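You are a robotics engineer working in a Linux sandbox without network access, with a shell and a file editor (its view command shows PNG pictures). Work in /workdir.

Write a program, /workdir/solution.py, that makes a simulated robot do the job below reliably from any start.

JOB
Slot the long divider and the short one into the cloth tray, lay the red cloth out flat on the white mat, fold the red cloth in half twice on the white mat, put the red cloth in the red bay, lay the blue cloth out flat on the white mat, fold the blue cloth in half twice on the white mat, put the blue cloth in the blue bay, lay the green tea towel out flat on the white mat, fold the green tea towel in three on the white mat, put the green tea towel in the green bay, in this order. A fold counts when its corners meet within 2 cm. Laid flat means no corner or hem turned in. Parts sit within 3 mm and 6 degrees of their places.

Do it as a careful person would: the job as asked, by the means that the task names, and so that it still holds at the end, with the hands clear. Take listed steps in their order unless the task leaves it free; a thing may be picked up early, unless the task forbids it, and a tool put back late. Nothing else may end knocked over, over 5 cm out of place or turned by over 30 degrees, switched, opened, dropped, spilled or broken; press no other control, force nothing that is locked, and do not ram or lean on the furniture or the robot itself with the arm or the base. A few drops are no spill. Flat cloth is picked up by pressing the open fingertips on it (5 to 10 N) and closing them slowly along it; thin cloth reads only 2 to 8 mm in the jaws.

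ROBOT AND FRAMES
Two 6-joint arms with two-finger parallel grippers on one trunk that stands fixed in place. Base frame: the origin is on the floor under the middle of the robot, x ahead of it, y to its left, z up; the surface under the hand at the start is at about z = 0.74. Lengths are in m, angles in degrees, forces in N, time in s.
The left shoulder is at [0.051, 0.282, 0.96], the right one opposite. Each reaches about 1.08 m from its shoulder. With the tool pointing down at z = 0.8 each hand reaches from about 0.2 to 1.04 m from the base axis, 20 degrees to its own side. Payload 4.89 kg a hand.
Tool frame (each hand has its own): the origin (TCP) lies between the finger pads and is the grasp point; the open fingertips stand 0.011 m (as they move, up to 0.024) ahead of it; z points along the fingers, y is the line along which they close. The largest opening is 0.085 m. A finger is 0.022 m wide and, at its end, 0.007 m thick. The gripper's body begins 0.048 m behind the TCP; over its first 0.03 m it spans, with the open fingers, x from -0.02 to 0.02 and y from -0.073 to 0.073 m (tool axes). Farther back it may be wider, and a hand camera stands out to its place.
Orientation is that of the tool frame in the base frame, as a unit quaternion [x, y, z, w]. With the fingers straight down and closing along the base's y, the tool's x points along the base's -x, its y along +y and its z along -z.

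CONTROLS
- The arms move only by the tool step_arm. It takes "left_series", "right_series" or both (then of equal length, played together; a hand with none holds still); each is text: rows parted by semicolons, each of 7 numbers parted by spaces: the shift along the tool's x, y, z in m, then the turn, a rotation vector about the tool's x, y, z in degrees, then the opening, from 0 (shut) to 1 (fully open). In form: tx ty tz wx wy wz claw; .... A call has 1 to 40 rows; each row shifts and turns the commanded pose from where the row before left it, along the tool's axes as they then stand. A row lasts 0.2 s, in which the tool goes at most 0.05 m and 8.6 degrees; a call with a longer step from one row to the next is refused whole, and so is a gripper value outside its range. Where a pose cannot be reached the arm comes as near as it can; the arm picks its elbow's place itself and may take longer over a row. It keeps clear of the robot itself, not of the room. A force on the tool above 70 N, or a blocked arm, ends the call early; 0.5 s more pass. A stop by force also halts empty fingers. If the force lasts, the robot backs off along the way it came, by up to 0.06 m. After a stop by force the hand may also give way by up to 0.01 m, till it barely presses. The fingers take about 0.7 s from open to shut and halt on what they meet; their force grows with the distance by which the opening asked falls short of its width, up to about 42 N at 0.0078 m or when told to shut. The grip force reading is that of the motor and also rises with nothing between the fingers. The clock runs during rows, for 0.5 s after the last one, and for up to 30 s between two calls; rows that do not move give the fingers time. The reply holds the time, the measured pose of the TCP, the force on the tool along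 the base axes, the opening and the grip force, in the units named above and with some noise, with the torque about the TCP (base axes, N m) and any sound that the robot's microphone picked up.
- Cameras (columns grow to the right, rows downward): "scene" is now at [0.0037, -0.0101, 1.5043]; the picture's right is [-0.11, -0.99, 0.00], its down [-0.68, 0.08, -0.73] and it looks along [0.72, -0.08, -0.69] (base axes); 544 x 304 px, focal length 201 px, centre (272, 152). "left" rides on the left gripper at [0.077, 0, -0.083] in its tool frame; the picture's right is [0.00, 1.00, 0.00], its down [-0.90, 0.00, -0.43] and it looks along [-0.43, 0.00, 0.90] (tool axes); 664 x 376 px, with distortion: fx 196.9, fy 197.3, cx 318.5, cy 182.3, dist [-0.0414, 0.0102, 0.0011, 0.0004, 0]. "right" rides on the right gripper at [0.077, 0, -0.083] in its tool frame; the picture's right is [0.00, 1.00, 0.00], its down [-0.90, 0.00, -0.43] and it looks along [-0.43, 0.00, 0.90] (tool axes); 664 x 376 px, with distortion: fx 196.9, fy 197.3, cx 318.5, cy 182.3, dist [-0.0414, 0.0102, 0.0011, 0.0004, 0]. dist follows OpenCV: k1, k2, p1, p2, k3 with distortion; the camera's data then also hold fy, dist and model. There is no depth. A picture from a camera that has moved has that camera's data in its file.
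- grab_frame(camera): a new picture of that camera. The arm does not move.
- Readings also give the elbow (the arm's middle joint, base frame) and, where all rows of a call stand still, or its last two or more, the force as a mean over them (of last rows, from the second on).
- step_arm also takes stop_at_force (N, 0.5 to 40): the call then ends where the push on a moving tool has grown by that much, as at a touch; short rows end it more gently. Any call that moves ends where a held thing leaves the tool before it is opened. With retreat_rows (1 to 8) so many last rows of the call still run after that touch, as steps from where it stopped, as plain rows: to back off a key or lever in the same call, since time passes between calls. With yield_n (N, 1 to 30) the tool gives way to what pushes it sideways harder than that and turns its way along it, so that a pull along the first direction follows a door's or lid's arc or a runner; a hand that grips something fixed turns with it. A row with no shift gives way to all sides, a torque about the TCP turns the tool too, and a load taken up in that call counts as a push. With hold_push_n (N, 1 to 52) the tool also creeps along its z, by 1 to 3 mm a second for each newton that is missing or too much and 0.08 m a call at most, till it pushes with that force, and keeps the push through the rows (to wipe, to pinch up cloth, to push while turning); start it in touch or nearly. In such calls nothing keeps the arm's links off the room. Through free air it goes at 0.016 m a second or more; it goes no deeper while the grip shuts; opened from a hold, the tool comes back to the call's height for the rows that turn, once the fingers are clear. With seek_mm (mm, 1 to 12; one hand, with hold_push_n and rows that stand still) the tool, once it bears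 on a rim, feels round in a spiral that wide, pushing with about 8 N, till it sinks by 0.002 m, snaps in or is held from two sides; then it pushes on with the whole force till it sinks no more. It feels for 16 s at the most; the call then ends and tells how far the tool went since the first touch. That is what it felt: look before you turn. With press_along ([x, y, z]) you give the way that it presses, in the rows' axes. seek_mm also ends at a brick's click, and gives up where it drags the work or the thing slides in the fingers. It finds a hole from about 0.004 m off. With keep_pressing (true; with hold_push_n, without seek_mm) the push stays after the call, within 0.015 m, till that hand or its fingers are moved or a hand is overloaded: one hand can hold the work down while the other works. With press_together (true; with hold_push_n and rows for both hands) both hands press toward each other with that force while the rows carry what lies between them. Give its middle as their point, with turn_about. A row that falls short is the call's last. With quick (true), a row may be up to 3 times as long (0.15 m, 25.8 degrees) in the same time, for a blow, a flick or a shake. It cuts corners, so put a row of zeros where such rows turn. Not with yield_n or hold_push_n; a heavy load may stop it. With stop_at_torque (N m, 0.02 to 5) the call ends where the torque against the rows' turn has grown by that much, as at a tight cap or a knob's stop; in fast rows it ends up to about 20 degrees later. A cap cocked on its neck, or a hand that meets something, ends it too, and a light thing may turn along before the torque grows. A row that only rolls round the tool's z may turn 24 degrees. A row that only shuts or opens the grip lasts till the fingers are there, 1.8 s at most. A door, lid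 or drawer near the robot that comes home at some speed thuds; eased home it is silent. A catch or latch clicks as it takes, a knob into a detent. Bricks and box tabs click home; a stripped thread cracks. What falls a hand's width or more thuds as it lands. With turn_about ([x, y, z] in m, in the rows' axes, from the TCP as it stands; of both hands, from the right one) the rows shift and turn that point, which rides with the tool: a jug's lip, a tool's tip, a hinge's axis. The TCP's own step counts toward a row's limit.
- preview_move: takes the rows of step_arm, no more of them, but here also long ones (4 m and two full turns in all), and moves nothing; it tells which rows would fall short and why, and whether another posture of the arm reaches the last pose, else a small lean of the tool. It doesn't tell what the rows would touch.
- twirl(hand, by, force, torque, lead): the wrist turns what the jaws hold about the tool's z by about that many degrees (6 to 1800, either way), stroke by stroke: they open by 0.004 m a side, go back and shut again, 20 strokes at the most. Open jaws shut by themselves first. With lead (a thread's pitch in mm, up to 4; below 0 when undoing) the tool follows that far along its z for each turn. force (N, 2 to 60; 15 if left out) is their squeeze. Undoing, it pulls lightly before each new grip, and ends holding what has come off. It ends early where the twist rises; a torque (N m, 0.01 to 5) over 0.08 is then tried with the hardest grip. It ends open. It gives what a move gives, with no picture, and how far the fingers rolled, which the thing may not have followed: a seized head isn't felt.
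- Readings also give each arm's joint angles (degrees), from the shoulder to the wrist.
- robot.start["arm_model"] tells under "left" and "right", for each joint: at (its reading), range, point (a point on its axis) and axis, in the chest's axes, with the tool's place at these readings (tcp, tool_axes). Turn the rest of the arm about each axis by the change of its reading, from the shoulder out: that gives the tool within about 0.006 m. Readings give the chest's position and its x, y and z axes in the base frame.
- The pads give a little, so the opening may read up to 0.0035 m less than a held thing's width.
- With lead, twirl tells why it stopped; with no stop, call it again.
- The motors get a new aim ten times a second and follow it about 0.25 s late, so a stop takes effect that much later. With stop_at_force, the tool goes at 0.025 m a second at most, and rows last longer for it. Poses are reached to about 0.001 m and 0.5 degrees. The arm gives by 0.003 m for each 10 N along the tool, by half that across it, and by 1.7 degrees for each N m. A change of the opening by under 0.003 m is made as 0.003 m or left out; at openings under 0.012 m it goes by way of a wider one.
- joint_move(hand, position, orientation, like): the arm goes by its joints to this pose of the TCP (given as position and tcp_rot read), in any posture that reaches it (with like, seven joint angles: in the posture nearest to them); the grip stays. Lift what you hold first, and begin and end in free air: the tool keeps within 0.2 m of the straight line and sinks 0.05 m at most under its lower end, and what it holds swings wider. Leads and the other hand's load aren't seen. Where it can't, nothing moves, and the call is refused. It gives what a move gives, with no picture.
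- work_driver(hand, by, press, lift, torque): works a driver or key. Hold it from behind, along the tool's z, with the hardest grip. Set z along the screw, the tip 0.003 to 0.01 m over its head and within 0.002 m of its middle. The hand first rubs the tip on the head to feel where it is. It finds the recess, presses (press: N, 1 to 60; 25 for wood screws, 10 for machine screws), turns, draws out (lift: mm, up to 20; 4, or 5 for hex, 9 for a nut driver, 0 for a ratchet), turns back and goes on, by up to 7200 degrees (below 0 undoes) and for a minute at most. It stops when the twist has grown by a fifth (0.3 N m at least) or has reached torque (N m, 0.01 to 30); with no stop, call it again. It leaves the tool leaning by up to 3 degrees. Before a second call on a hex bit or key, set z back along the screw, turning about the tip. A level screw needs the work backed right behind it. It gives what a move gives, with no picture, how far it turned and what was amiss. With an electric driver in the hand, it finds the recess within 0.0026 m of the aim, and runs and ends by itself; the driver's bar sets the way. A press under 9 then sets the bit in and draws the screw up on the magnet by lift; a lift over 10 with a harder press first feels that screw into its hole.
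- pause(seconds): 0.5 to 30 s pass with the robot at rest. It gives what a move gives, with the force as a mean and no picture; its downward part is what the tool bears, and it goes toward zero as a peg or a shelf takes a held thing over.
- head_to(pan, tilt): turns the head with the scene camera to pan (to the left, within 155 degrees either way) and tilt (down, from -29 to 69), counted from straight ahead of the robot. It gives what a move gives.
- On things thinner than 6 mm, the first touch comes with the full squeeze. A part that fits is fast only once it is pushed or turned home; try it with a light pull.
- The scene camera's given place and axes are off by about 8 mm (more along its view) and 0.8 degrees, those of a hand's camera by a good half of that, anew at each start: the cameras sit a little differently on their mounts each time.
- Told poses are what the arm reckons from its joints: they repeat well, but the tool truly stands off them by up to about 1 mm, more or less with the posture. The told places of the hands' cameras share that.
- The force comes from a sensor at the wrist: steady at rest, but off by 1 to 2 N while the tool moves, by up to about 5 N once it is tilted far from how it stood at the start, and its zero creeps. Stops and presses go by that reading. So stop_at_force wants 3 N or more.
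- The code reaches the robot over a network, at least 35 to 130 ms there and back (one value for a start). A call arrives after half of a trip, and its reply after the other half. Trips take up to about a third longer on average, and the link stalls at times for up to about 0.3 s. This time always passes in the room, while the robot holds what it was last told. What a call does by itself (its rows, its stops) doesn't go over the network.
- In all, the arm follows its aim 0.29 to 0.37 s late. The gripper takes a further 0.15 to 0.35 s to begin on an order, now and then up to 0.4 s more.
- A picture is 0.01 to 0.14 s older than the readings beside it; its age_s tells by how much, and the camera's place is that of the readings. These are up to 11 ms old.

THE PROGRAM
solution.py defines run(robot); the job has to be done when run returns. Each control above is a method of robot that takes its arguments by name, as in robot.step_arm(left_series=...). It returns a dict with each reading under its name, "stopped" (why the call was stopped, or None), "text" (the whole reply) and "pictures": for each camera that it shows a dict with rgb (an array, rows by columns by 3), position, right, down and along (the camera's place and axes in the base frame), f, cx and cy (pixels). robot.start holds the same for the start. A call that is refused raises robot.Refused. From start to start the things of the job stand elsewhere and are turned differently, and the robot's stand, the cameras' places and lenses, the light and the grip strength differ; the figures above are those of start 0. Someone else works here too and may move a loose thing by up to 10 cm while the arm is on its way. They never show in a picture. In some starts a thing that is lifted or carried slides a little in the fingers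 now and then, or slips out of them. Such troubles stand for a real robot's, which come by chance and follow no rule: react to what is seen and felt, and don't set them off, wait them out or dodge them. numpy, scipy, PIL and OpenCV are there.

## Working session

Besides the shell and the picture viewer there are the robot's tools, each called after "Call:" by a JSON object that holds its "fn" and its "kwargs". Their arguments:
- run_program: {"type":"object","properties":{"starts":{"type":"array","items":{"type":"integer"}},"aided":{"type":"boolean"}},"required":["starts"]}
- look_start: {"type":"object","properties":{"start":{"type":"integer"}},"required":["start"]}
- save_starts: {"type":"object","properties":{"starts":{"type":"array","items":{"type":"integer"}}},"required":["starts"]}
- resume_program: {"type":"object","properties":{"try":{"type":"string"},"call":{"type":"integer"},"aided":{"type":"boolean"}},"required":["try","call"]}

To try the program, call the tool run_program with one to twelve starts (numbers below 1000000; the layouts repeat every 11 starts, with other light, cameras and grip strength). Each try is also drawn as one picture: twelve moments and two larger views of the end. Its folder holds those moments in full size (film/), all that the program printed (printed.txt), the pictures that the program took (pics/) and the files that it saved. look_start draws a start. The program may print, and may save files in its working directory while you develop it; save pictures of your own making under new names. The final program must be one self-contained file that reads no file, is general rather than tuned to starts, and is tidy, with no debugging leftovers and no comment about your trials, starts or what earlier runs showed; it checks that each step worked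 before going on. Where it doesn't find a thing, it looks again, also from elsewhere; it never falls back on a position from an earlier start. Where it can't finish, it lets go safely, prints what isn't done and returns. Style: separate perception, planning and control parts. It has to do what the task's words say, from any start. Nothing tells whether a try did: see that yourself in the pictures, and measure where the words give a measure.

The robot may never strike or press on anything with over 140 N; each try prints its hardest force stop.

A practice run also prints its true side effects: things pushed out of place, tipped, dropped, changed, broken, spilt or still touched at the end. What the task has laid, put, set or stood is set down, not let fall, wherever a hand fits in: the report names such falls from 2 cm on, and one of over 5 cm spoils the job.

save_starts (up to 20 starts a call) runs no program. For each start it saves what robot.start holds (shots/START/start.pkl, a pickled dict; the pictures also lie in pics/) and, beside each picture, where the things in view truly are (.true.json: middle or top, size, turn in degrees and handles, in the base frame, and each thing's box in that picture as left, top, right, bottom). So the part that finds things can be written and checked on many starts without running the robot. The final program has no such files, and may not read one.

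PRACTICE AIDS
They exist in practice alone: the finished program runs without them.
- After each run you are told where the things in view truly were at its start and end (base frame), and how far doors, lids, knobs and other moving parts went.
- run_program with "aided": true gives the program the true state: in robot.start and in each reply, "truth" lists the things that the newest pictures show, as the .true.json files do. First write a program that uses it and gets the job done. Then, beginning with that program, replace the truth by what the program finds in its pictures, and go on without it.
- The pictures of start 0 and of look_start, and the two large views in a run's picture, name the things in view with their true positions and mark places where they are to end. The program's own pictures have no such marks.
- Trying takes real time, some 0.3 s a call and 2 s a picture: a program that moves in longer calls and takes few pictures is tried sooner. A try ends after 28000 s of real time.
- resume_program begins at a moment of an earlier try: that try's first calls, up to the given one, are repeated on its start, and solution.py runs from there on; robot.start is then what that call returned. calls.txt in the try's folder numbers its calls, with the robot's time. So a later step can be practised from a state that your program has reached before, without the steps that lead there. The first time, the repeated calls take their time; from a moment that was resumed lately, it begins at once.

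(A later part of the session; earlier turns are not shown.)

```bash
cd /workdir; cat dev/dbg.py dev/devlib.py dev/xv.py dev/xc.py dev/build.sh; cat dev/l.sh dev/odd.sh dev/load.py
```

```text
# ---- development only ----
import time, pickle, traceback
np.set_printoptions(precision=3,suppress=True,linewidth=200)
_LOG=[None]; _N=[0]; _T0=time.time(); _H=[None]
def log(*a):
    if _LOG[0] is None: _LOG[0]=open('log.txt','w')
    print(*a,file=_LOG[0],flush=True)
_call0=Hands.call
_ARMS={}
def _gap(H):
    if not _ARMS: _ARMS.update({h:ArmModel(H.robot.start['arm_model'][h],np.array(H.robot.start['chest position'])) for h in SIDES})
    a,b=(_ARMS[h].posture(H.pose(h)) for h in SIDES); d=np.linalg.norm(a.balls[:,None]-b.balls[None],axis=2)-a.radii[:,None]-b.radii[None]
    return f"GAP {d.min():.3f} {tuple(int(i) for i in np.unravel_index(d.argmin(),d.shape))}" if d.min()<0.04 else ''
_EV=[None]
def ev(name_,**k):
    if _EV[0] is None: _EV[0]=open('events.pkl','wb')
    pickle.dump(dict(k,ev=name_,n=_N[0],poses={h:(p.p,p.R) for h,p in _H[0].poses().items()},open={h:_H[0].opening(h) for h in SIDES},truth=_H[0].state.get('truth')),_EV[0]); _EV[0].flush()
def _call(self,control,**k):
    _H[0]=self
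    t=time.time(); c=self.state['clock']; r=_call0(self,control,**k); _N[0]+=1
    s=self.state
    extra=[l for l in r['text'].split('\n') if not l.startswith(('clock','left_','right_','chest','head','left joints','right joints','taken','hardest','stops so'))]
    log(f"[{_N[0]}] {control} {k.get('camera','')} {time.time()-t:.0f}s t={s['clock']}",
        *[f"{h[0]}:{np.array(s[h+'_position'])} o={s[h+'_opening']} F={s[h+'_force']}" for h in SIDES if h+'_series' in k],' | '.join(extra)[:230],_gap(self))
    if control=='grab_frame':
        d=dict(r['pictures'][k['camera']]); rgb=d.pop('rgb')
        cv2.imwrite(f"g{_N[0]:04d}_{k['camera']}.png",rgb[...,::-1])
        m=self.mount.get(k['camera'])
        pickle.dump(dict(cam=d,truth=r.get('truth'),mount=None if m is None else (m.p,m.R),state={a:b for a,b in s.items() if a.startswith(SIDES)}),open(f"g{_N[0]:04d}_{k['camera']}.pkl",'wb'))
    return r
Hands.call=_call
def truth(name):
    for t in _H[0].state.get('truth') or []:
        if t['name'].startswith(name) and 'bay' not in t['name'].replace(name,'') and 'gun' not in t['name']: return t
def show(name,tag=''):
    t=truth(name); ev(tag,colour=name)
    if t is None: return
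    c=np.array(t['own_corners']); log('    *',tag,name,'open',t['lies_open'],c.tolist(),'sides',np.linalg.norm(c-np.roll(c,-1,0),axis=1),'top',t['top_z'])
    return c

import os
CL={c.colour:c for c in CLOTHS}
CUR=[CLOTHS[0]]; VAR={}; CAP=[1e9]
RNG=np.random.default_rng(int.from_bytes(os.urandom(4),'little'))
def pick(*a): return a[int(RNG.integers(len(a)))]
class TimeUp(Exception): pass
def around(cls,name,before=None,after=None):
    f=getattr(cls,name)
    def g(self,*a,**k):
        if before: before(self,*a,**k)
        r=f(self,*a,**k)
        if after: after(self,r,*a,**k)
        return r
    setattr(cls,name,g)
def resumed(robot,src,waiting=None):
    import glob
    H=Hands(robot); _H[0]=H; st=robot.start
    reach=Reach({h:ArmModel(st['arm_model'][h],np.array(st['chest position'])) for h in SIDES})
    for s in SIDES: H.mount[s]=Pose(*pickle.load(open(sorted(glob.glob(f'/workdir/runs/{src}/g*_{s}.pkl'))[-1],'rb'))['mount'])
    my=[-.08,-.13,-.18,-.08,-.03,-.08,-.28,-.08,-.03,-.38,-.08][int(src.split('start')[1])%11]
    reach.wall_y=my-0.56; bench=Bench(np.array([0.74,my]),0.0,np.array([0.29,0.38]),0.742,0.572); M=Mover(H,reach)
    W=ClothHandler(H,M,bench,Tray(M,bench))
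    if waiting: W.waiting=[CL[c] for c in waiting]
    return W
_SEEN=[None,None]
def picture(W,o,text,marks=(),lines=(),half=0.22):
    g=Grid(o.centre,half,0.001); pic=W.pictures[-1]; im=pic.sample(pic.rgb,g.points(0.745)); im=(255*(np.clip(im,0,255)/255)**0.75).astype(np.uint8)[...,::-1].copy()
    P=lambda q:tuple(int(v) for v in g.to_pixels(q)); t=truth(CUR[0].name)
    cv2.polylines(im,[g.to_pixels(o.points).astype(np.int32)],True,(0,255,255),1)
    if t:
        for q in t['own_corners']: cv2.circle(im,P(q),3,(0,255,0),-1)
    for q in marks: cv2.circle(im,P(q),9,(255,200,0),2)
    for a,b in lines: cv2.arrowedLine(im,P(a),P(b),(255,255,255),2,tipLength=0.15)
    text=f"{_N[0]} {t['lies_open'] if t else ''}/{CUR[0].openness(o):.2f} {text}"
    cv2.putText(im,text,(3,im.shape[0]-8),0,0.75,(0,0,0),4); cv2.putText(im,text,(3,im.shape[0]-8),0,0.75,(255,255,255),2)
    cv2.imwrite(f'd{_N[0]:04d}.png',im)
def mm(v): return np.round(np.asarray(v)*1000).astype(int).tolist()
def gaps():
    t=truth(CUR[0].name)
    if not t: return ''
    c=np.array(t['own_corners']); return f"true {mm(side_lengths(c))} z {mm(c[:,2]-0.742)} top {mm(t['top_z']-0.742)}"
def _found(W,o,cloth,layers=1):
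    _SEEN[:]=[W,o]; CUR[0]=cloth; t=truth(cloth.name); ev('view',colour=cloth.colour,area=cloth.openness(o),points=o.points[::3])
    log('  VIEW',cloth.colour,t and t['lies_open'],f'{cloth.openness(o):.2f}','at',mm(o.centre-W.bench.mat),'box',mm(side_lengths(long_side_first(o.box()))[:2]),round(wrap(long_bearing(o.box()),180)),gaps(),f'T{time.time()-_T0:.0f}')
    picture(W,o,'')
    if layers>1: corners_log(o,f'L{layers}')
    if time.time()-_T0>CAP[0]: raise TimeUp
around(ClothHandler,'find',after=_found)
_tp=[0]
def _planned(S,step,o,others):
    W=_SEEN[0]; fl=find_flaws(o,S.cloth.size) if S.history[-1]>NEARLY_FLAT else []; ft=[(f.kind[0],round(bearing(f.outward)),mm(f.depth)) for f in fl]; dt=f'{time.process_time()-_tp[0]:.1f}s'
    if isinstance(step,Move):
        h=step.hold; sp=step.course.fall[-1].spin; dr=round(bearing(step.course.fall[-1].middle-step.course.fall[-2].middle)); flip=abs(wrap(bearing(h.outward)+sp-dr))>90
        pn={0.015:'',0.03:'top',0.028:'deep',0.026:''}[h.pinch.inset]
        text=f"{h.kind[0]}{pn} {h.promise:.2f} d{dr}{'F'*int(flip)} s{sp:.0f}"; picture(W,o,text,h.places)
        ev('plan',what='lift',kind=h.kind,places=h.places,pinch=pn,draw=dr,spin=sp,flip=flip,var=dict(VAR),flaws=ft,colour=S.cloth.colour)
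        log('  PLAN lift',text,'cost',round(step.cost,2),'span',mm(step.rig.span),'pitch',[round(length(yaw_and_tilt(p.R)[1])) for p in step.rig.spots.values()],VAR,'stale',S.stale,ft,dt)
    elif isinstance(step,Comb):
        a=step.spots[step.sweeper].p; picture(W,o,'comb',[step.spots[other_side(step.sweeper)].p],[(a,a+step.stroke)])
        ev('plan',what='comb',flaws=ft,dir=round(bearing(step.stroke)),colour=S.cloth.colour); log('  PLAN comb',round(bearing(step.stroke)),ft,dt)
    elif isinstance(step,Slide):
        what='overhang' if min(p.p[0] for p in step.poses[1:])<step.poses[-1].p[0]-0.03 else 'shift'
        picture(W,o,f'{what} {step.spin:.0f}',[step.poses[0].p]); ev('plan',what=what,flaws=ft,spin=step.spin,colour=S.cloth.colour); log('  PLAN',what,round(step.spin),ft,dt)
    elif isinstance(step,Turnover):
        picture(W,o,'over',[o.centre+0.1*step.facing]); ev('plan',what='over',flaws=ft,facing=step.facing,colour=S.cloth.colour); log('  PLAN over',round(bearing(step.facing)),ft,dt)
    else: picture(W,o,'FLAT'); ev('flat',colour=S.cloth.colour); log('  FLAT',S.cloth.colour,len(S.history),ft)
around(Spreading,'next_step',lambda *a:_tp.__setitem__(0,time.process_time()),_planned)
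def _pinched(K,ok,move,pin=None):
    ev('pinch',ok=ok,kind=move.hold.kind); log('    pinch',move.hold.kind,{s[0]:round(K.hands.opening(s)*1000,1) for s in move.rig.spots},'' if ok else 'MISSED')
around(ClothHands,'pinch',after=_pinched)
around(ClothHands,'stretch',after=lambda K,rig,move,widest:log('    stretch',mm([move.rig.span,rig.span,widest.span]),{s[0]:round(K.hands.opening(s)*1000,1) for s in SIDES}))
around(ClothHands,'follow',after=lambda K,r,path,speed:(r and K.holding(path[0])) or log('    LOST',{s[0]:round(K.hands.opening(s)*1000,1) for s in path[0]}))
def _course(tag):
    def f(K,move,pin=None):
        W,o=_SEEN; last=move.course.fall[-1]
        log('  PLAN',tag if not pin else 'part',move.hold.kind,list(move.rig.spots),'cost',round(move.cost,2),'pitch',[round(length(yaw_and_tilt(p.R)[1])) for p in move.rig.spots.values()],'end',last.middle,round(last.spin),mm(np.array(last.tilt)/1000))
        ev('plan',what=tag if not pin else 'part',colour=CUR[0].colour)
        if tag=='fold' or pin: picture(W,o,tag if not pin else 'part',list(move.hold.places)+[p.p for p in (pin or {}).values()],[(move.hold.middle,last.middle)])
    return f
around(ClothHands,'drape',_course('fold')); around(ClothHands,'part',_course('part'))
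def corners_log(o,tag):
    t=truth(CUR[0].name)
    if not t or not o: return
    c=np.array(t['own_corners']); d=c[:,None]-c[None]; D2=np.linalg.norm(d[...,:2],axis=2); D3=np.linalg.norm(d,axis=2); q=o.box(); s=''
    for p in c:
        j=np.argmin(np.linalg.norm(q-p[:2],axis=1)); u=unit(q[(j+1)%4]-q[j]); v=unit(q[j-1]-q[j])
        if abs(u[0])<0.7: u,v=v,u
        s+=f' [{(p[:2]-q[j])@u*1000:.0f} {(p[:2]-q[j])@v*1000:.0f} z{1000*(p[2]-0.742):.0f}]'
    m=D2<0.11; log('  RES',tag,CUR[0].colour,_N[0],'max2',mm(D2[m].max()),'max3',mm(D3[m].max()),s,'box',mm(side_lengths(long_side_first(q))[:2]))
_HELD=[None]
def _holding(K,r,sides,layers=1):
    if _HELD[0]=='armed': _HELD[0]=[round(K.hands.opening(s)*1000,1) for s in sides]
around(ClothHands,'holding',after=_holding)
def _scoop(K,ok,move,layers):
    log('  SCOOP',layers,_HELD[0],'ok' if ok else 'MISSED'); ev('scoop',ok=ok,layers=layers,held=_HELD[0],colour=CUR[0].colour,rows=len(move.course))
def _scoop0(K,move,layers):
    _HELD[0]='armed'
    log('  PLAN edge',{s[0]:(round(float(np.degrees(np.arcsin(-p.R[2,2])))),round(bearing(p.R[:,2]))) for s,p in move.scoop[-1].items()},'end',{s[0]:(p.p,round(float(np.degrees(np.arccos(-p.R[2,2])))),round(bearing(p.R[:,2]))) for s,p in move.course[-1].items()})
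around(ClothHands,'scoop_and_lay',_scoop0,_scoop)
around(ClothHands,'slide',lambda K,s:log('  PLAN slide',s.side,round(s.spin),mm(s.poses[-1].p-s.poses[0].p)))
def _bay(W,o,cloth):
    ev('bay',colour=cloth.colour); b=W.tray.bay(cloth.colour); t=truth('cloth tray')
    if o: picture(W,o,'bay'); log('  BAY',cloth.colour,lies_in_bay(o,cloth,b),'at',mm(o.centre-b.p[:2]),'box',mm(side_lengths(long_side_first(o.box()))[:2]),round(wrap(long_bearing(o.box()),90)),f'area {o.area/np.prod(cloth.shapes[-1].size):.2f}',gaps(),'tray err',t and mm(W.tray.pose.p[:2]-t['centre'][:2]))
    else: log('  BAY none')
    corners_log(o,'bay')
around(ClothHandler,'look_into_bay',after=_bay)
around(ClothHandler,'regroup',lambda W,s:log('  SETBACK',s))
around(ClothHandler,'put_away',after=lambda W,r,c:log('  DONE',c.colour,W.rounds,f'T{time.time()-_T0:.0f}'))
around(DividerHandler,'slot',after=lambda P,r,D:log('  DONE',D.name,truth(D.name) and (truth(D.name)['centre'],truth(D.name)['yaw']),f'T{time.time()-_T0:.0f}'))
DividerHandler.note=lambda self,tag,D,pose,*rest:tag in('setback','tray moved') and log('  DIV',tag,D.name,*rest)
_run0=run
def run(robot):
    try: _run0(robot)
    except Exception: log(traceback.format_exc())
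    log('real',time.time()-_T0)

# variants under test
def _order(S):
    if S.remedies==0 or not hasattr(S,'_o'): S._o=pick(0,0,1) if S.cloth.square else 0
    return [(S.turnover,S.overhang,S.turnover,S.comb),(S.overhang,S.turnover,S.turnover,S.comb)][S._o] if S.cloth.square else (S.turnover,S.overhang,S.comb,S.turnover)
Spreading.order=_order
CAP[0]=4300
#!/bin/bash
# usage: build.sh [extra files]; the parts first, then the extras
cd /workdir; cat dev/p[0-9]*.py "$@" > solution.py; python3 -m py_compile solution.py && wc -l solution.py
#!/bin/bash
cd /workdir; d=$(ls -d runs/* | tail -1); echo $d; cut -c1-${1:-230} $d/log.txt | grep -a -v -E '(step_arm|grab_frame).*  $|grab_frame' 
#!/bin/bash
cd /workdir; for d in runs/$1_*; do grep -a -E "^\[" $d/log.txt | grep -a -E "other arm|something|blocked|too high|70|thud|short|sound|heard" | grep -a -E "stopped|short|sound|heard|thud" | grep -a -v "as much as was asked;\|held thing left" | sed -E 's/ F=[^]]*\]//g; s/ o=[0-9.]*//g; s/; the commanded.*//; s/step_arm +[0-9]+s t=[0-9.]+//' | cut -c1-190 | head -${2:-3} | sed "s/^/${d##*start} /"; done
import sys, os, pickle, json, glob
PARTS=sorted(glob.glob('/workdir/dev/p[0-9]*.py'))
for f in PARTS: exec(compile(open(f).read(),f,'exec'))
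np.set_printoptions(precision=3,suppress=True,linewidth=200)
def start(i): return pickle.load(open(f'/workdir/shots/{i}/start.pkl','rb'))
def shot(path,mount=True):
    path=path.rsplit('.',1)[0]
    d=pickle.load(open(path+'.pkl','rb')); d['cam']['rgb']=cv2.imread(path+'.png')[...,::-1].copy()
    p=Picture(d['cam'],Pose(*d['mount']) if mount and d.get('mount') is not None else None); p.truth={t['name']:t for t in d['truth'] or []}; p.state=d['state']; p.name=path
    return p
def tile(ims,cols):
    H=max(i.shape[0] for i in ims);W=max(i.shape[1] for i in ims)
    ims=[cv2.copyMakeBorder(i,0,H-i.shape[0]+2,0,W-i.shape[1]+2,0) for i in ims]
    while len(ims)%cols: ims.append(ims[0]*0)
    return np.vstack([np.hstack(ims[r:r+cols]) for r in range(0,len(ims),cols)])
def truths(i):
    T={}
    for f in glob.glob(f'/workdir/shots/{i}/pics/*.true.json'):
        d=json.load(open(f)); d=d if isinstance(d,list) else d.get('things',d)
        for t in d: T[t['name']]=t
    return T
def reach_of(i):
    st=start(i); r=Reach({h:ArmModel(st['arm_model'][h],np.array(st['chest position'])) for h in SIDES}); r.wall_y=truths(i)['white mat']['top'][1]-0.56; return r
def events(path):
    out=[]
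    with open(path+'/events.pkl','rb') as f:
        try:
            while True:
                e=pickle.load(f); e['T']={t['name']:t for t in e['truth'] or []}; out.append(e)
        except EOFError: pass
    return out
NAMES={'red':'red cloth','blue':'blue cloth','green':'green tea towel'}
def own(e,c=None): return np.array(e['T'][NAMES[c or e['colour']]]['own_corners'])
def opn(e,c=None): return e['T'][NAMES[c or e['colour']]]['lies_open']
def topz(e,c=None): return e['T'][NAMES[c or e['colour']]]['top_z']
def runs(r): return sorted(glob.glob(f'/workdir/runs/{r}_start*'),key=lambda p:int(p.split('start')[1]))
def dataset(*names):
    D=sum((pickle.load(open(f'/workdir/sets/{n}.pkl','rb')) for n in names),[])
    for d in D:
        g=Grid(d['centre'],0.3,0.001); d['o']=Outline(np.unpackbits(d['mask']).reshape(600,600)>0,g,d['whole'])
        d['C']=next(c for c in CLOTHS if c.colour==d['colour'])
    return D
def planner_for(my):
    r=reach_of(0); r.wall_y=my-0.56; return ClothPlanner(r,Bench(np.array([0.74,my]),0.0,np.array([0.29,0.38]),0.742,0.572))
def rect(c,sx,sy,yaw=0): return np.asarray(c)+(np.array([[1,1],[-1,1],[-1,-1],[1,-1]])*[sx/2,sy/2])@turn(UP,yaw)[:2,:2].T
def outline_of(poly):
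    g=Grid(poly.mean(0),0.3,0.001); m=np.zeros((600,600),np.uint8); cv2.fillPoly(m,[np.round(g.to_pixels(poly)).astype(np.int32)],1); return Outline(m>0,g,True)
```

```bash
cd /workdir; for s in 110 120; do echo == $s; grep -a -E "DIV|DONE|stopped|thud|Traceback" runs/040_start$s/log.txt | cut -c1-260 | head -30; done; for s in 112 113 114 115 117 118 119 121 123 130; do echo == $s; grep -a -E "DIV|DONE|SETBACK|FLAT|Traceback|TimeUp" runs/040_start$s/log.txt | cut -c1-100 | tr '\n' ';' | sed 's/  */ /g'; echo; done
```

```text
== 110
[89] step_arm  4s t=179.9 r:[ 0.773 -0.423  0.792] o=0.0027 F=[1.3, -0.8, 0.9] stopped in row 14 (right hand): the force on the tool changed by as much as was asked; the commanded pose now lies on the row's line, as far along as the tool got 
  DONE long divider ([0.773, -0.451, 0.769], -90.0) T193
[118] step_arm  2s t=235.5 l:[0.906 0.282 0.885] o=0.0 F=[1.9, 0.2, 0.1] stopped in row 5 (left hand): the held thing left the tool; the commanded pose is now the measured one 
  DIV setback short divider the left hand does not hold the short divider
  DIV setback short divider the short divider was not found
  DIV setback short divider the short divider was not found
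  DIV setback short divider the short divider was not found
  DIV setback short divider the short divider was not found
  DIV setback short divider the short divider was not found
  DIV setback short divider the short divider was not found
== 120
[57] step_arm  2s t=115.6 r:[ 0.747 -0.104  0.895] o=0.0301 F=[-0.2, -0.1, 0.3] stopped in row 1 (right hand): the force on the tool changed by as much as was asked; the commanded pose now lies on the row's line, as far along as the tool got GAP 0.023 (15, 15)
  DIV setback long divider the fingers met something on their way to the long divider
[67] step_arm  2s t=135.1 r:[ 0.74  -0.103  0.902] o=0.0304 F=[0.5, -0.9, -0.2] stopped in row 1 (right hand): the force on the tool changed by as much as was asked (hand on the other arm); the commanded pose now lies on the row's line, as far along as the too
  DIV setback long divider the fingers met something on their way to the long divider
[77] step_arm  2s t=154.0 r:[ 0.74  -0.104  0.899] o=0.0308 F=[-0.3, -0.7, 0.1] stopped in row 1 (right hand): the force on the tool changed by as much as was asked (hand on the other arm); the commanded pose now lies on the row's line, as far along as the too
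  DIV setback long divider the fingers met something on their way to the long divider
[87] step_arm  2s t=172.8 r:[ 0.741 -0.103  0.907] o=0.0301 F=[0.3, -0.4, -0.7] stopped in row 1 (right hand): the force on the tool changed by as much as was asked; the commanded pose now lies on the row's line, as far along as the tool got GAP 0.023 (15, 15)
  DIV setback long divider the fingers met something on their way to the long divider
[97] step_arm  2s t=192.1 r:[ 0.74  -0.103  0.908] o=0.0304 F=[0.0, -1.3, -0.2] stopped in row 1 (right hand): the force on the tool changed by as much as was asked (hand on the other arm); the commanded pose now lies on the row's line, as far along as the too
  DIV setback long divider the fingers met something on their way to the long divider
[107] step_arm  6s t=210.9 r:[ 0.74  -0.103  0.9  ] o=0.0311 F=[0.4, -0.3, 0.4] stopped in row 1 (right hand): the force on the tool changed by as much as was asked (hand on the other arm); the commanded pose now lies on the row's line, as far along as the too
  DIV setback long divider the fingers met something on their way to the long divider
[112] step_arm  5s t=224.1 l:[ 0.739 -0.015  0.79 ] o=0.0036 F=[-0.1, -0.2, -0.3] stopped in row 3 (left hand): the force on the tool changed by as much as was asked; the commanded pose now lies on the row's line, as far along as the tool got 
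== 112
 DONE long divider ([0.774, -0.55, 0.769], -90.0) T169; DIV setback short divider the left hand does not hold the short divider; DIV setback short divider the left hand does not hold the short divider; DIV setback short divider the left hand does not hold the short divider; DIV setback short divider the left hand does not hold the short divider; DIV setback short divider the left hand does not hold the short divider; DONE short divider ([0.695, -0.551, 0.769], 0.0) T625; FLAT red 12 []; DONE red 12 T1598; FLAT blue 8 []; DONE blue 8 T2235; FLAT green 12 []; SETBACK the fold of the green tea towel went amiss;Traceback (most recent call last):; if time.time()-_T0>CAP[0]: raise TimeUp;<run_path>.TimeUp;
== 113
 DONE long divider ([0.774, -0.451, 0.769], 90.0) T173; DONE short divider ([0.694, -0.45, 0.769], -180.0) T298; FLAT red 4 []; DONE red 4 T720; FLAT blue 15 []; DONE blue 15 T1790; FLAT green 6 []; DONE green 6 T2233;
== 114
 DONE long divider ([0.774, -0.4, 0.769], 90.0) T161; DIV setback short divider the fingers met something on their way to the short divider; DONE short divider ([0.694, -0.4, 0.769], 0.0) T315; FLAT red 11 []; DONE red 11 T1298; FLAT blue 9 []; DONE blue 9 T1983; FLAT green 22 []; DONE green 22 T3318;
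== 115
 DONE long divider ([0.774, -0.45, 0.769], 90.0) T167; DONE short divider ([0.694, -0.451, 0.769], -180.0) T284; FLAT red 6 []; DONE red 6 T896; FLAT blue 6 []; DONE blue 6 T1428; SETBACK the green tea towel was not found; SETBACK the green tea towel was not found; SETBACK the green tea towel was not found; SETBACK the green tea towel was not found; SETBACK the green tea towel was not found; SETBACK the green tea towel was not found; SETBACK the green tea towel was not found; SETBACK the green tea towel was not found; SETBACK the green tea towel was not found; SETBACK the green tea towel was not found;
== 117
 DONE long divider ([0.772, -0.45, 0.769], -90.0) T209; DONE short divider ([0.691, -0.45, 0.769], 180.0) T332; FLAT red 3 []; DONE red 3 T682; FLAT blue 21 []; DONE blue 21 T2009; FLAT green 7 []; DONE green 7 T2429;
== 118
 DIV setback long divider the long divider sticks in its slots; DONE long divider ([0.775, -0.399, 0.769], 90.0) T222; DIV setback short divider the left hand does not hold the short divider; DIV setback short divider the short divider does not find its slots; DIV setback short divider the short divider does not find its slots; DIV setback short divider the short divider does not find its slots; DONE short divider ([0.693, -0.4, 0.769], 180.0) T768; FLAT red 12 []; DONE red 12 T1687; FLAT blue 18 []; DONE blue 18 T2724; FLAT green 5 []; DONE green 5 T3099;
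== 119
 DONE long divider ([0.773, -0.75, 0.769], -90.0) T157; DONE short divider ([0.693, -0.75, 0.769], 0.0) T271; FLAT red 8 []; SETBACK the red cloth did not come to lie folded in its bay; FLAT red 11 []; DONE red 20 T1894; FLAT blue 7 []; DONE blue 7 T2457; FLAT green 6 []; SETBACK the fold of the green tea towel went amiss; FLAT green 4 []; DONE green 10 T3105;
== 121
 DONE long divider ([0.775, -0.45, 0.769], -90.0) T215; DIV setback short divider the short divider does not find its slots; DONE short divider ([0.695, -0.448, 0.769], -1.0) T445; FLAT red 7 []; DONE red 7 T1087; FLAT blue 10 []; DONE blue 10 T1751; FLAT green 5 []; DONE green 5 T2098;
== 123
 DONE long divider ([0.774, -0.55, 0.769], -90.0) T160; DIV setback short divider the short divider sticks in its slots; DONE short divider ([0.696, -0.548, 0.769], -180.0) T315; FLAT red 7 []; DONE red 7 T885; FLAT blue 20 [('c', 73, 17)]; DONE blue 20 T2031; FLAT green 15 [('c', -37, 17)]; SETBACK the green tea towel did not come to lie folded in its bay; FLAT green 15 []; SETBACK the fold of the green tea towel went amiss;Traceback (most recent call last):; if time.time()-_T0>CAP[0]: raise TimeUp;<run_path>.TimeUp;
== 130
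 DONE long divider ([0.776, -0.75, 0.769], -90.0) T180; DONE short divider ([0.693, -0.751, 0.769], 0.0) T305; FLAT red 6 []; DONE red 7 T914; FLAT blue 7 []; SETBACK a fold of the blue cloth went amiss; FLAT blue 8 []; DONE blue 15 T2065; SETBACK a move was cut short: stopped in row 8 (left hand): the force on the tool passed its limit; FLAT green 21 []; SETBACK the fold of the green tea towel went amiss; FLAT green 5 []; SETBACK the fold of the green tea towel went amiss;Traceback (most recent call last):; if time.time()-_T0>CAP[0]: raise TimeUp;<run_path>.TimeUp;
```

```bash
cd /workdir; awk '/DONE blue/{p=1} p' runs/040_start115/log.txt | grep -a -v grab_frame | grep -a -v -E "^\[[0-9]+\] step_arm.* $" | cut -c1-250 | head -50
```

```text
  DONE blue 6 T1428
  VIEW green 0.29 0.26 at [-7, 434] box [203, 177] 53 true [110, 59, 136, 181] z [-1, -1, 2, -1] top 52 T1432
  PLAN lift c 0.97 d-90 s86 cost 0.36 span 0 pitch [0] {} stale 0 [] 0.2s
    pinch corner {'l': 4.0} 
  VIEW green 0.42 0.42 at [11, -17] box [338, 149] -88 true [91, 225, 98, 237] z [46, 11, 3, 1] top 46 T1492
  PLAN lift h 0.16 d0 s20 cost 0.17 span 155 pitch [0, 10] {} stale 0 [] 0.4s
    pinch hem {'r': 7.6, 'l': 2.3} 
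    stretch [155, 186, 325] {'l': 2.3, 'r': 2.3}
  VIEW green 0.46 0.47 at [79, 33] box [261, 212] -87 true [37, 140, 120, 244] z [2, 5, 9, 1] top 35 T1569
  PLAN lift h 0.11 d180 s-39 cost 1.09 span 178 pitch [0, 0] {} stale 0 [] 0.5s
[405] step_arm  4s t=914.9 l:[ 0.713 -0.022  0.777] o=0.0389 F=[0.6, 0.7, 1.3] r:[ 0.822 -0.163  0.776] o=0.038 F=[0.5, 0.0, 0.8]  GAP 0.030 (15, 16)
[406] step_arm  4s t=916.6 l:[ 0.712 -0.023  0.766] o=0.0389 F=[0.9, 0.9, 3.0] r:[ 0.822 -0.164  0.766] o=0.038 F=[0.0, 0.7, 2.3]  GAP 0.031 (15, 16)
[407] step_arm  8s t=919.2 l:[ 0.724 -0.014  0.768] o=0.0029 F=[0.2, 0.9, 3.5] r:[ 0.833 -0.154  0.767] o=0.0023 F=[0.1, 1.1, 3.0]  GAP 0.031 (15, 16)
    pinch hem {'l': 2.9, 'r': 2.3} 
[408] step_arm  8s t=922.1 l:[0.7   0.001 1.113] o=0.0023 F=[0.6, 0.5, -0.2] r:[ 0.808 -0.141  1.115] o=0.0023 F=[0.2, 1.1, 0.5]  GAP 0.032 (15, 16)
    stretch [178, 187, 325] {'l': 2.3, 'r': 2.3}
[410] step_arm  27s t=931.0 l:[0.592 0.015 0.775] o=0.0023 F=[0.9, 0.4, 1.6] r:[ 0.589 -0.172  0.775] o=0.0023 F=[0.3, 1.1, 0.8]  GAP 0.040 (15, 16)
  VIEW green 0.67 0.67 at [-63, -31] box [301, 236] -86 true [164, 211, 202, 251] z [17, 1, 1, 1] top 29 T1636
  PLAN lift h 0.69 d0 s-76 cost 0.35 span 185 pitch [10, 0] {} stale 0 [] 0.8s
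[417] step_arm  10s t=945.9 l:[0.581 0.007 0.77 ] o=0.0049 F=[-1.2, -0.1, 7.0] r:[ 0.763 -0.027  0.769] o=0.0036 F=[0.1, 0.6, 3.6]  GAP 0.040 (12, 11)
    pinch hem {'r': 3.6, 'l': 4.9} 
[418] step_arm  14s t=949.0 l:[ 0.586 -0.036  1.113] o=0.0036 F=[0.8, 1.0, 0.2] r:[ 0.769 -0.072  1.116] o=0.0036 F=[0.1, 0.8, 0.0]  GAP 0.028 (12, 11)
[419] step_arm  10s t=950.5 l:[ 0.577 -0.034  1.113] o=0.0036 F=[2.4, 1.1, 0.6] r:[ 0.777 -0.073  1.117] o=0.0036 F=[-1.2, 0.9, 1.6] stopped in row 5 (right hand): the force on the tool changed by as much as was asked; the commanded pose now lies on 
    stretch [185, 200, 325] {'l': 3.6, 'r': 3.6}
  VIEW green 0.67 0.66 at [49, -21] box [279, 241] 18 true [170, 176, 223, 268] z [-1, 3, 1, 7] top 25 T1739
  PLAN lift htop 0.40 d0 s73 cost 3.46 span 164 pitch [30, 40] {} stale 1 [] 1.0s
[425] step_arm  5s t=970.2 l:[ 0.894 -0.17   0.777] o=0.0259 F=[0.7, -0.7, 0.8] r:[ 0.736 -0.214  0.779] o=0.0256 F=[-1.0, 1.7, -0.3]  GAP 0.025 (16, 19)
[426] step_arm  3s t=971.9 l:[ 0.893 -0.17   0.767] o=0.0259 F=[1.3, -0.4, 1.9] r:[ 0.736 -0.214  0.769] o=0.0256 F=[-1.2, 1.4, 3.1]  GAP 0.025 (16, 19)
[427] step_arm  7s t=974.5 l:[ 0.893 -0.17   0.768] o=0.0029 F=[1.5, -0.8, 3.6] r:[ 0.736 -0.214  0.769] o=0.0016 F=[-1.3, 1.3, 2.5]  GAP 0.025 (16, 19)
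    pinch hem {'r': 1.6, 'l': 2.9} 
[428] step_arm  10s t=977.4 l:[ 0.857 -0.124  1.099] o=0.0029 F=[0.3, -0.3, 0.4] r:[ 0.7   -0.169  1.101] o=0.0016 F=[-0.9, 0.7, -0.8]  GAP 0.027 (16, 19)
[429] step_arm  4s t=979.2 l:[ 0.871 -0.121  1.101] o=0.0029 F=[-1.0, -0.6, 0.6] r:[ 0.685 -0.173  1.102] o=0.0016 F=[0.6, 1.5, -0.9] stopped in row 6 (right hand): the force on the tool changed by as much as was asked; the commanded pose now lies on
    stretch [164, 189, 325] {'l': 2.9, 'r': 1.6}
  VIEW green 0.61 0.62 at [44, 10] box [283, 229] 84 true [161, 146, 176, 247] z [9, 1, 1, 1] top 25 T1803
  PLAN lift h 0.16 d0 s-76 cost 1.08 span 151 pitch [10, 30] {} stale 2 [] 2.1s
[435] step_arm  5s t=999.8 l:[0.721 0.05  0.778] o=0.0389 F=[0.4, 0.1, 1.1] r:[0.869 0.021 0.777] o=0.0383 F=[-0.2, 0.4, 0.0]  GAP 0.038 (15, 16)
[436] step_arm  4s t=1001.5 l:[0.721 0.049 0.768] o=0.0389 F=[1.0, -0.2, 3.8] r:[0.87  0.02  0.768] o=0.0383 F=[0.0, 0.5, 2.7]  GAP 0.038 (15, 16)
[437] step_arm  9s t=1004.8 l:[0.718 0.035 0.77 ] o=0.004 F=[1.6, -0.1, 4.0] r:[0.867 0.005 0.77 ] o=0.004 F=[-0.9, 1.4, 2.6]  GAP 0.038 (15, 16)
    pinch hem {'r': 4.0, 'l': 4.0} 
[438] step_arm  11s t=1008.0 l:[ 0.692 -0.006  1.116] o=0.004 F=[1.9, 0.1, 1.0] r:[ 0.842 -0.031  1.116] o=0.0036 F=[-1.6, 0.8, 0.1]  GAP 0.028 (13, 11)
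[439] step_arm  4s t=1009.2 l:[ 0.69  -0.005  1.116] o=0.0036 F=[1.9, -0.1, 0.6] r:[ 0.844 -0.032  1.116] o=0.0036 F=[-0.7, 1.1, -0.1] stopped in row 3 (right hand): the force on the tool changed by as much as was asked; the commanded pose now lies o
    stretch [151, 152, 325] {'l': 3.6, 'r': 3.6}
[440] step_arm  32s t=1017.5 l:[ 0.879 -0.007  0.776] o=0.0036 F=[1.2, 0.1, 2.2] r:[ 0.892 -0.156  0.775] o=0.0036 F=[0.4, 0.7, 0.5]  GAP 0.037 (15, 16)
  VIEW green 0.66 0.65 at [50, -25] box [264, 244] 16 true [168, 193, 222, 247] z [-1, 1, 1, 11] top 29 T1882
  PLAN lift h 0.46 d0 s75 cost 2.82 span 190 pitch [20, 40] {} stale 3 [] 0.9s
[445] step_arm  6s t=1028.3 l:[ 0.897 -0.182  0.777] o=0.0389 F=[0.5, -1.1, 1.0] r:[ 0.714 -0.238  0.779] o=0.038 F=[0.2, 1.1, -0.7]  GAP 0.030 (11, 14)
[446] step_arm  4s t=1030.0 l:[ 0.896 -0.184  0.765] o=0.0389 F=[1.0, -0.4, 1.1] r:[ 0.714 -0.238  0.768] o=0.0383 F=[-0.4, 0.4, 3.9]  GAP 0.029 (11, 14)
[447] step_arm  4s t=1031.7 l:[ 0.896 -0.184  0.765] o=0.0389 F=[1.1, -0.4, 2.3] r:[ 0.714 -0.238  0.768] o=0.0383 F=[-0.3, 0.6, 4.1]  GAP 0.028 (11, 14)
[448] step_arm  8s t=1034.4 l:[ 0.892 -0.17   0.766] o=0.0023 F=[1.6, -0.9, 2.8] r:[ 0.71  -0.224  0.77 ] o=0.0023 F=[-0.4, 0.5, 0.7]  GAP 0.027 (11, 15)
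    pinch hem {'r': 2.3, 'l': 2.3} 
```

```bash
cd /workdir; grep -a -n -B14 -A3 "SETBACK a move was cut" runs/040_start130/log.txt | cut -c1-300
```

```text
994-[762] step_arm  3s t=1849.1 l:[ 0.739 -0.213  1.016] o=0.0031 F=[0.1, -2.2, 0.9] r:[ 0.74  -0.532  1.015] o=0.0028 F=[-0.1, 2.5, 0.5] stopped in row 2 (left hand): the force on the tool changed by as much as was asked; the commanded pose now lies on the row's line, as far along as the tool got 
995-    stretch [310, 315, 325] {'l': 3.1, 'r': 2.8}
996-[763] step_arm  20s t=1854.8 l:[ 0.643 -0.174  0.774] o=0.0031 F=[0.3, -2.0, 0.7] r:[ 0.641 -0.489  0.774] o=0.0028 F=[0.2, 2.7, 1.0]  
997-[764] step_arm  3s t=1856.9 l:[ 0.644 -0.174  0.834] o=0.0515 F=[0.3, -0.4, 0.4] r:[ 0.641 -0.49   0.834] o=0.0507 F=[0.1, 0.2, 0.3]  
998-[765] step_arm  2s t=1860.5 l:[ 0.739 -0.237  1.031] o=0.0851 F=[0.5, 0.6, 1.1] r:[ 0.739 -0.507  1.032] o=0.0851 F=[-0.1, 1.0, 0.4]  
999-[766] grab_frame left 2s t=1860.5  
1000-[767] grab_frame right 2s t=1860.5  
1001-  VIEW green 0.85 0.86 at [-19, 35] box [355, 229] 88 true [209, 326, 207, 306] z [1, 21, 5, 16] top 22 T3172
1002-  PLAN comb 56 [('c', 56, 32), ('c', -172, 25), ('c', -157, 32)] 0.2s
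1003-[768] step_arm  6s t=1865.9 l:[ 0.707 -0.382  0.779] o=0.0 F=[0.2, 1.4, 2.0] r:[ 0.795 -0.248  0.778] o=0.0 F=[0.3, 1.2, 0.2]  GAP 0.031 (10, 16)
1004-[769] step_arm  4s t=1867.6 l:[ 0.707 -0.381  0.769] o=0.0 F=[0.3, 0.5, 5.0] r:[ 0.797 -0.249  0.768] o=0.0 F=[-0.7, 0.9, 4.2]  GAP 0.033 (10, 16)
1005-[770] step_arm  19s t=1873.0 l:[ 0.719 -0.368  0.769] o=0.0 F=[6.9, 10.5, 3.8] r:[ 0.848 -0.174  0.767] o=0.0 F=[-4.5, -7.0, 3.2] stopped in row 15 (right hand): the force on the tool changed by as much as was asked; the commanded pose now lies on the row's line, as far along as the tool got GA
1006-[771] step_arm  4s t=1874.3 l:[ 0.688 -0.35   0.818] o=0.0 F=[0.6, 1.1, 1.8] r:[ 0.858 -0.158  0.826] o=0.0 F=[0.3, 1.1, 0.3]  GAP -0.001 (12, 7)
1007-[772] step_arm  3s t=1876.2 l:[ 0.685 -0.294  0.939] o=0.0851 F=[0.8, 0.3, 1.6] r:[ 0.782 -0.319  0.945] o=0.0848 F=[0.5, 1.4, 1.1] stopped in row 8 (left hand): the force on the tool passed its limit at 86 N (the readings are from after the stop) (hand on the other arm); the commanded pose is 
1008:  SETBACK a move was cut short: stopped in row 8 (left hand): the force on the tool passed its limit at 86 N (the readings are from after the stop) (hand on the other arm); the commanded pose is now the measured one
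1009-[773] step_arm  1s t=1877.1 l:[ 0.683 -0.294  0.942] o=0.0851 F=[-3.9, -13.8, 0.9] r:[ 0.78  -0.322  0.948] o=0.0848 F=[5.0, 14.6, 1.5] left hand out of reach, approached as far as the arm can: row 1 (row 1: the arm would meet the other arm; short by 0.015 m and 3.0 degrees) | right hand out of
1010-[774] grab_frame left 1s t=1877.1  GAP -0.001 (15, 16)
1011-[775] grab_frame right 1s t=1877.1  GAP -0.001 (15, 16)
```

```bash
cd /workdir; awk '/DONE blue/{p=1} p' runs/040_start115/log.txt | grep -a -E "VIEW|PLAN|LOST|SETBACK|passed its|BAY|thud|SCOOP" | cut -c1-200 | sed -n 15,60p
```

```text
  VIEW green 0.66 0.64 at [53, 17] box [274, 231] 88 true [172, 190, 203, 252] z [3, 2, 0, 10] top 30 T1957
  PLAN lift h 0.29 d0 s-81 cost 1.11 span 155 pitch [10, 30] {} stale 4 [] 1.5s
  VIEW green 0.67 0.65 at [56, -24] box [264, 241] 10 true [166, 199, 218, 246] z [-1, 2, 3, 14] top 27 T2033
  PLAN lift htop 1.25 d0 s78 cost 3.07 span 203 pitch [20, 40] {} stale 5 [] 0.8s
  VIEW green 0.6 0.61 at [52, 14] box [262, 231] 85 true [137, 187, 156, 235] z [1, 3, 6, 10] top 24 T2105
  PLAN lift h 1.77 d180 s-4 cost 1.07 span 228 pitch [0, 0] {} stale 6 [] 0.3s
  VIEW green 0.69 0.67 at [-72, -19] box [308, 230] 85 true [125, 252, 194, 283] z [1, 3, 1, 3] top 23 T2170
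  PLAN lift c 1.19 d-90 s-39 cost 0.09 span 0 pitch [0] {} stale 7 [] 0.1s
  VIEW green 0.48 0.46 at [-4, 20] box [369, 188] -80 true [195, 299, 194, 205] z [7, 13, 16, 1] top 43 T2224
  PLAN lift h 0.70 d0 s20 cost 0.09 span 250 pitch [0, 0] {} stale 8 [] 0.2s
  VIEW green 0.87 0.87 at [6, 10] box [339, 232] -88 true [223, 321, 210, 321] z [7, 18, 3, 12] top 19 T2283
  PLAN overhang -2 [('c', 163, 12), ('c', -158, 31), ('h', -88, 13), ('c', 43, 14)] 0.0s
  PLAN slide right -2 [-5, -7, 0]
  VIEW green 0.91 0.90 at [6, 0] box [341, 234] -86 true [224, 319, 216, 321] z [7, 18, 10, 13] top 18 T2306
  PLAN overhang -4 [('c', -148, 26), ('c', 32, 19)] 0.0s
  PLAN slide right -4 [-6, 0, 0]
  VIEW green 0.91 0.89 at [3, 2] box [339, 234] -87 true [224, 319, 216, 319] z [7, 18, 10, 12] top 18 T2329
  PLAN comb -152 [('c', -150, 27), ('c', 44, 17)] 0.2s
  VIEW green 0.92 0.90 at [-2, 0] box [337, 240] -89 true [225, 320, 230, 330] z [6, 18, 9, 12] top 18 T2350
  PLAN over -179 [('c', 41, 16)] 0.0s
  PLAN slide right -2 [-77, 0, 0]
  VIEW green 0.9 0.89 at [-71, 3] box [340, 236] 89 true [225, 319, 230, 329] z [1, 18, 9, -16] top 18 T2364
  PLAN slide right 1 [-5, 0, 0]
  VIEW green 0.89 0.87 at [-72, 2] box [338, 234] 90 true [226, 319, 228, 331] z [-2, 18, 9, -19] top 18 T2377
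  PLAN edge {'l': (19, -16), 'r': (19, -16)} end {'l': (array([0.849, 0.075, 0.778]), 25, -142), 'r': (array([ 0.841, -0.225,  0.778]), 25, -142)}
  SCOOP 1 [1.6, 2.3] ok
  VIEW green 0.92 0.92 at [-3, 5] box [343, 239] 87 true [240, 330, 235, 324] z [5, 1, 6, 1] top 19 T2425
  PLAN comb -52 [('c', -55, 16)] 0.2s
  VIEW green 0.38 0.36 at [-13, 60] box [219, 216] 31 true [137, 145, 177, 48] z [3, 3, 4, 8] top 55 T2450
  PLAN lift h 0.60 d180 s76 cost 1.42 span 165 pitch [10, 10] {} stale 5 [] 0.4s
  VIEW green 0.66 0.65 at [-61, 52] box [328, 240] 36 true [178, 318, 193, 169] z [1, -1, 8, 0] top 22 T2518
  PLAN lift h 0.96 d0 s60 cost 0.18 span 293 pitch [0, 0] {} stale 6 [] 0.7s
  VIEW green 0.81 0.81 at [19, -1] box [341, 229] -86 true [168, 328, 227, 242] z [1, 1, 8, 1] top 25 T2571
  PLAN comb -125 [('c', 144, 25), ('c', -120, 54)] 0.2s
  VIEW green 0.79 0.80 at [19, -6] box [335, 235] -87 true [175, 321, 225, 219] z [1, 2, 8, 1] top 24 T2596
  PLAN lift htop 1.24 d180 s77 cost 1.35 span 196 pitch [10, 0] {} stale 8 [('c', 112, 39), ('c', -98, 44), ('c', -10, 34)] 0.4s
  VIEW green 0.91 0.90 at [5, 0] box [334, 243] -3 true [237, 320, 226, 333] z [-1, -1, 14, -1] top 14 T2662
  PLAN lift h 0.46 d0 s-88 cost 0.43 span 291 pitch [10, 0] {} stale 0 [('c', -120, 20), ('c', -52, 17), ('c', 21, 19), ('h', 87, 10)] 0.3s
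  VIEW green 0.92 0.91 at [1, -11] box [341, 238] -88 true [229, 324, 224, 336] z [1, 1, 1, 1] top 17 T2726
  PLAN overhang -2 [('c', 166, 21), ('c', -48, 18)] 0.0s
  PLAN slide right -2 [-1, 8, 0]
  VIEW green 0.92 0.93 at [7, -2] box [343, 240] -90 true [233, 324, 231, 333] z [1, 1, 1, 1] top 16 T2747
  PLAN comb -53 [('c', 149, 18), ('c', -54, 19)] 0.2s
  VIEW green 0.47 0.40 at [25, -82] box [302, 162] -68 true [212, 286, 98, 158] z [3, 3, 2, 1] top 54 T2774
  PLAN lift h 0.42 d0 s-19 cost 0.18 span 154 pitch [0, 10] {} stale 3 [] 0.2s
  VIEW green 0.57 0.58 at [89, 5] box [306, 215] 67 true [148, 251, 54, 178] z [1, 2, 1, 1] top 29 T2864
```

```bash
cd /workdir; awk '/DONE blue/{p=1} p' runs/040_start115/log.txt | grep -a -E "VIEW|PLAN|LOST|SETBACK|passed its|BAY|thud|SCOOP" | cut -c1-220 | sed -n 61,84p; grep -a -B3 -A6 "PLAN comb -5[23]" runs/040_start115/log.txt | cut -c1-240 | grep -a -v grab
```

```text
  PLAN lift h 0.11 d0 s-10 cost 0.09 span 155 pitch [0, 0] {} stale 4 [] 0.5s
  VIEW green 0.63 0.62 at [72, -25] box [299, 220] 59 true [141, 210, 111, 208] z [1, 10, -1, 1] top 29 T2928
  PLAN lift h 0.39 d180 s-66 cost 1.36 span 150 pitch [10, 10] {} stale 5 [] 0.3s
  VIEW green 0.45 0.42 at [4, 153] box [326, 137] -5 true [64, 231, 69, 255] z [3, 16, 6, -1] top 32 T3009
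  PLAN lift htop 0.25 d0 s99 cost 0.45 span 292 pitch [0, 0] {} stale 6 [] 0.3s
[667] step_arm  27s t=1583.2 l:[0.822 0.072 0.776] o=0.0016 F=[0.0, -0.2, 1.6] r:[ 0.828 -0.232  0.814] o=0.002 F=[-0.7, -0.4, 5.6] stopped in row 36 (right hand): the force on the tool passed its limit at 76 N (the read
  VIEW green 0.5 0.50 at [35, -3] box [330, 156] -85 true [71, 301, 57, 282] z [17, 36, 4, 6] top 45 T3134
  PLAN lift c 0.42 d90 s-45 cost 0.59 span 0 pitch [0] {} stale 7 [] 0.3s
  VIEW green 0.35 0.33 at [2, 23] box [385, 127] 89 true [141, 285, 194, 197] z [30, 17, 16, 1] top 53 T3192
  PLAN lift c 0.55 d-90 s2 cost 0.04 span 0 pitch [0] {} stale 8 [] 0.3s
  VIEW green 0.43 0.43 at [2, 21] box [357, 178] 70 true [187, 206, 185, 263] z [19, 4, 1, 1] top 59 T3278
  PLAN lift htop 0.63 d180 s-22 cost 1.07 span 203 pitch [0, 0] {} stale 9 [] 0.3s
  VIEW green 0.72 0.74 at [-35, 11] box [343, 222] -90 true [172, 262, 205, 321] z [20, 41, 1, 1] top 58 T3370
  PLAN lift h 0.47 d180 s85 cost 1.49 span 169 pitch [10, 10] {} stale 0 [] 0.5s
  VIEW green 0.84 0.86 at [-7, -25] box [363, 247] -6 true [200, 316, 215, 303] z [63, -1, -1, 7] top 63 T3449
  PLAN lift h 0.70 d0 s-84 cost 0.32 span 291 pitch [0, 0] {} stale 0 [('c', -128, 40), ('h', -6, 20), ('c', 13, 34)] 0.3s
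  VIEW green 0.82 0.85 at [7, -12] box [333, 233] -89 true [200, 296, 215, 322] z [1, 11, 1, 1] top 48 T3529
  PLAN overhang -2 [('c', 148, 33), ('c', -164, 31), ('c', -51, 26)] 0.0s
  PLAN slide right -2 [-8, 12, 0]
[740] step_arm  4s t=1760.3 r:[ 0.768 -0.106  0.773] o=0.0848 F=[-0.9, 1.6, -0.7] stopped in row 4 (right hand): the force on the tool passed its limit at 70 N (the readings are from after the stop); the commanded pose i
  VIEW green 0.72 0.73 at [18, -1] box [341, 227] 72 true [167, 273, 219, 309] z [8, 9, -1, 1] top 48 T3577
  PLAN lift htop 0.41 d180 s16 cost 1.08 span 258 pitch [0, 0] {} stale 2 [] 0.2s
  VIEW green 0.8 0.82 at [4, 28] box [338, 229] -87 true [213, 301, 210, 305] z [3, 37, 2, 1] top 51 T3627
  PLAN overhang 0 [('c', 163, 37), ('c', -67, 32)] 0.0s
  VIEW green 0.92 0.92 at [-3, 5] box [343, 239] 87 true [240, 330, 235, 324] z [5, 1, 6, 1] top 19 T2425
  PLAN comb -52 [('c', -55, 16)] 0.2s
[553] step_arm  2s t=1301.0 l:[ 0.721 -0.074  0.778] o=0.0 F=[0.0, 1.3, 0.6] r:[ 0.813 -0.205  0.778] o=0.0 F=[0.0, 0.2, 0.5]  GAP 0.034 (12, 11)
[554] step_arm  3s t=1302.7 l:[ 0.721 -0.074  0.767] o=0.0 F=[0.0, 0.9, 2.8] r:[ 0.813 -0.205  0.767] o=0.0 F=[-0.7, 0.0, 2.6]  GAP 0.033 (12, 11)
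[555] step_arm  10s t=1306.6 l:[ 0.722 -0.074  0.766] o=0.0 F=[1.8, -1.8, 4.0] r:[ 0.856 -0.26   0.768] o=0.0 F=[-2.4, 2.4, 0.1]  
[556] step_arm  3s t=1307.6 l:[ 0.722 -0.074  0.824] o=0.0 F=[2.0, -1.9, 0.0] r:[ 0.857 -0.26   0.828] o=0.0 F=[-1.8, 1.9, -0.8]  
[557] step_arm  5s t=1309.9 l:[0.736 0.06  1.033] o=0.0851 F=[0.5, 0.7, 0.8] r:[ 0.737 -0.209  1.032] o=0.0851 F=[-0.3, 0.4, -0.3]  
--
  VIEW green 0.92 0.93 at [7, -2] box [343, 240] -90 true [233, 324, 231, 333] z [1, 1, 1, 1] top 16 T2747
  PLAN comb -53 [('c', 149, 18), ('c', -54, 19)] 0.2s
[616] step_arm  2s t=1456.4 l:[ 0.736 -0.072  0.779] o=0.0 F=[0.5, 1.0, 1.0] r:[ 0.829 -0.2    0.778] o=0.0 F=[-0.9, -0.2, -0.9]  GAP 0.033 (12, 11)
[617] step_arm  3s t=1458.1 l:[ 0.735 -0.071  0.767] o=0.0 F=[-0.2, 0.0, 2.1] r:[ 0.829 -0.2    0.767] o=0.0 F=[-0.4, 0.1, 2.0]  GAP 0.034 (12, 11)
[618] step_arm  10s t=1462.2 l:[ 0.736 -0.071  0.767] o=0.0 F=[0.8, -0.6, 6.1] r:[ 0.874 -0.26   0.768] o=0.0 F=[-2.7, 2.2, 0.1]  
[619] step_arm  3s t=1463.3 l:[ 0.735 -0.07   0.824] o=0.0 F=[1.8, -0.8, 0.6] r:[ 0.874 -0.26   0.827] o=0.0 F=[-2.2, 1.1, -1.5]  
[620] step_arm  6s t=1465.6 l:[0.747 0.052 1.033] o=0.0851 F=[0.5, 0.5, 0.3] r:[ 0.746 -0.218  1.032] o=0.0851 F=[-0.2, 0.2, -1.2]  
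```

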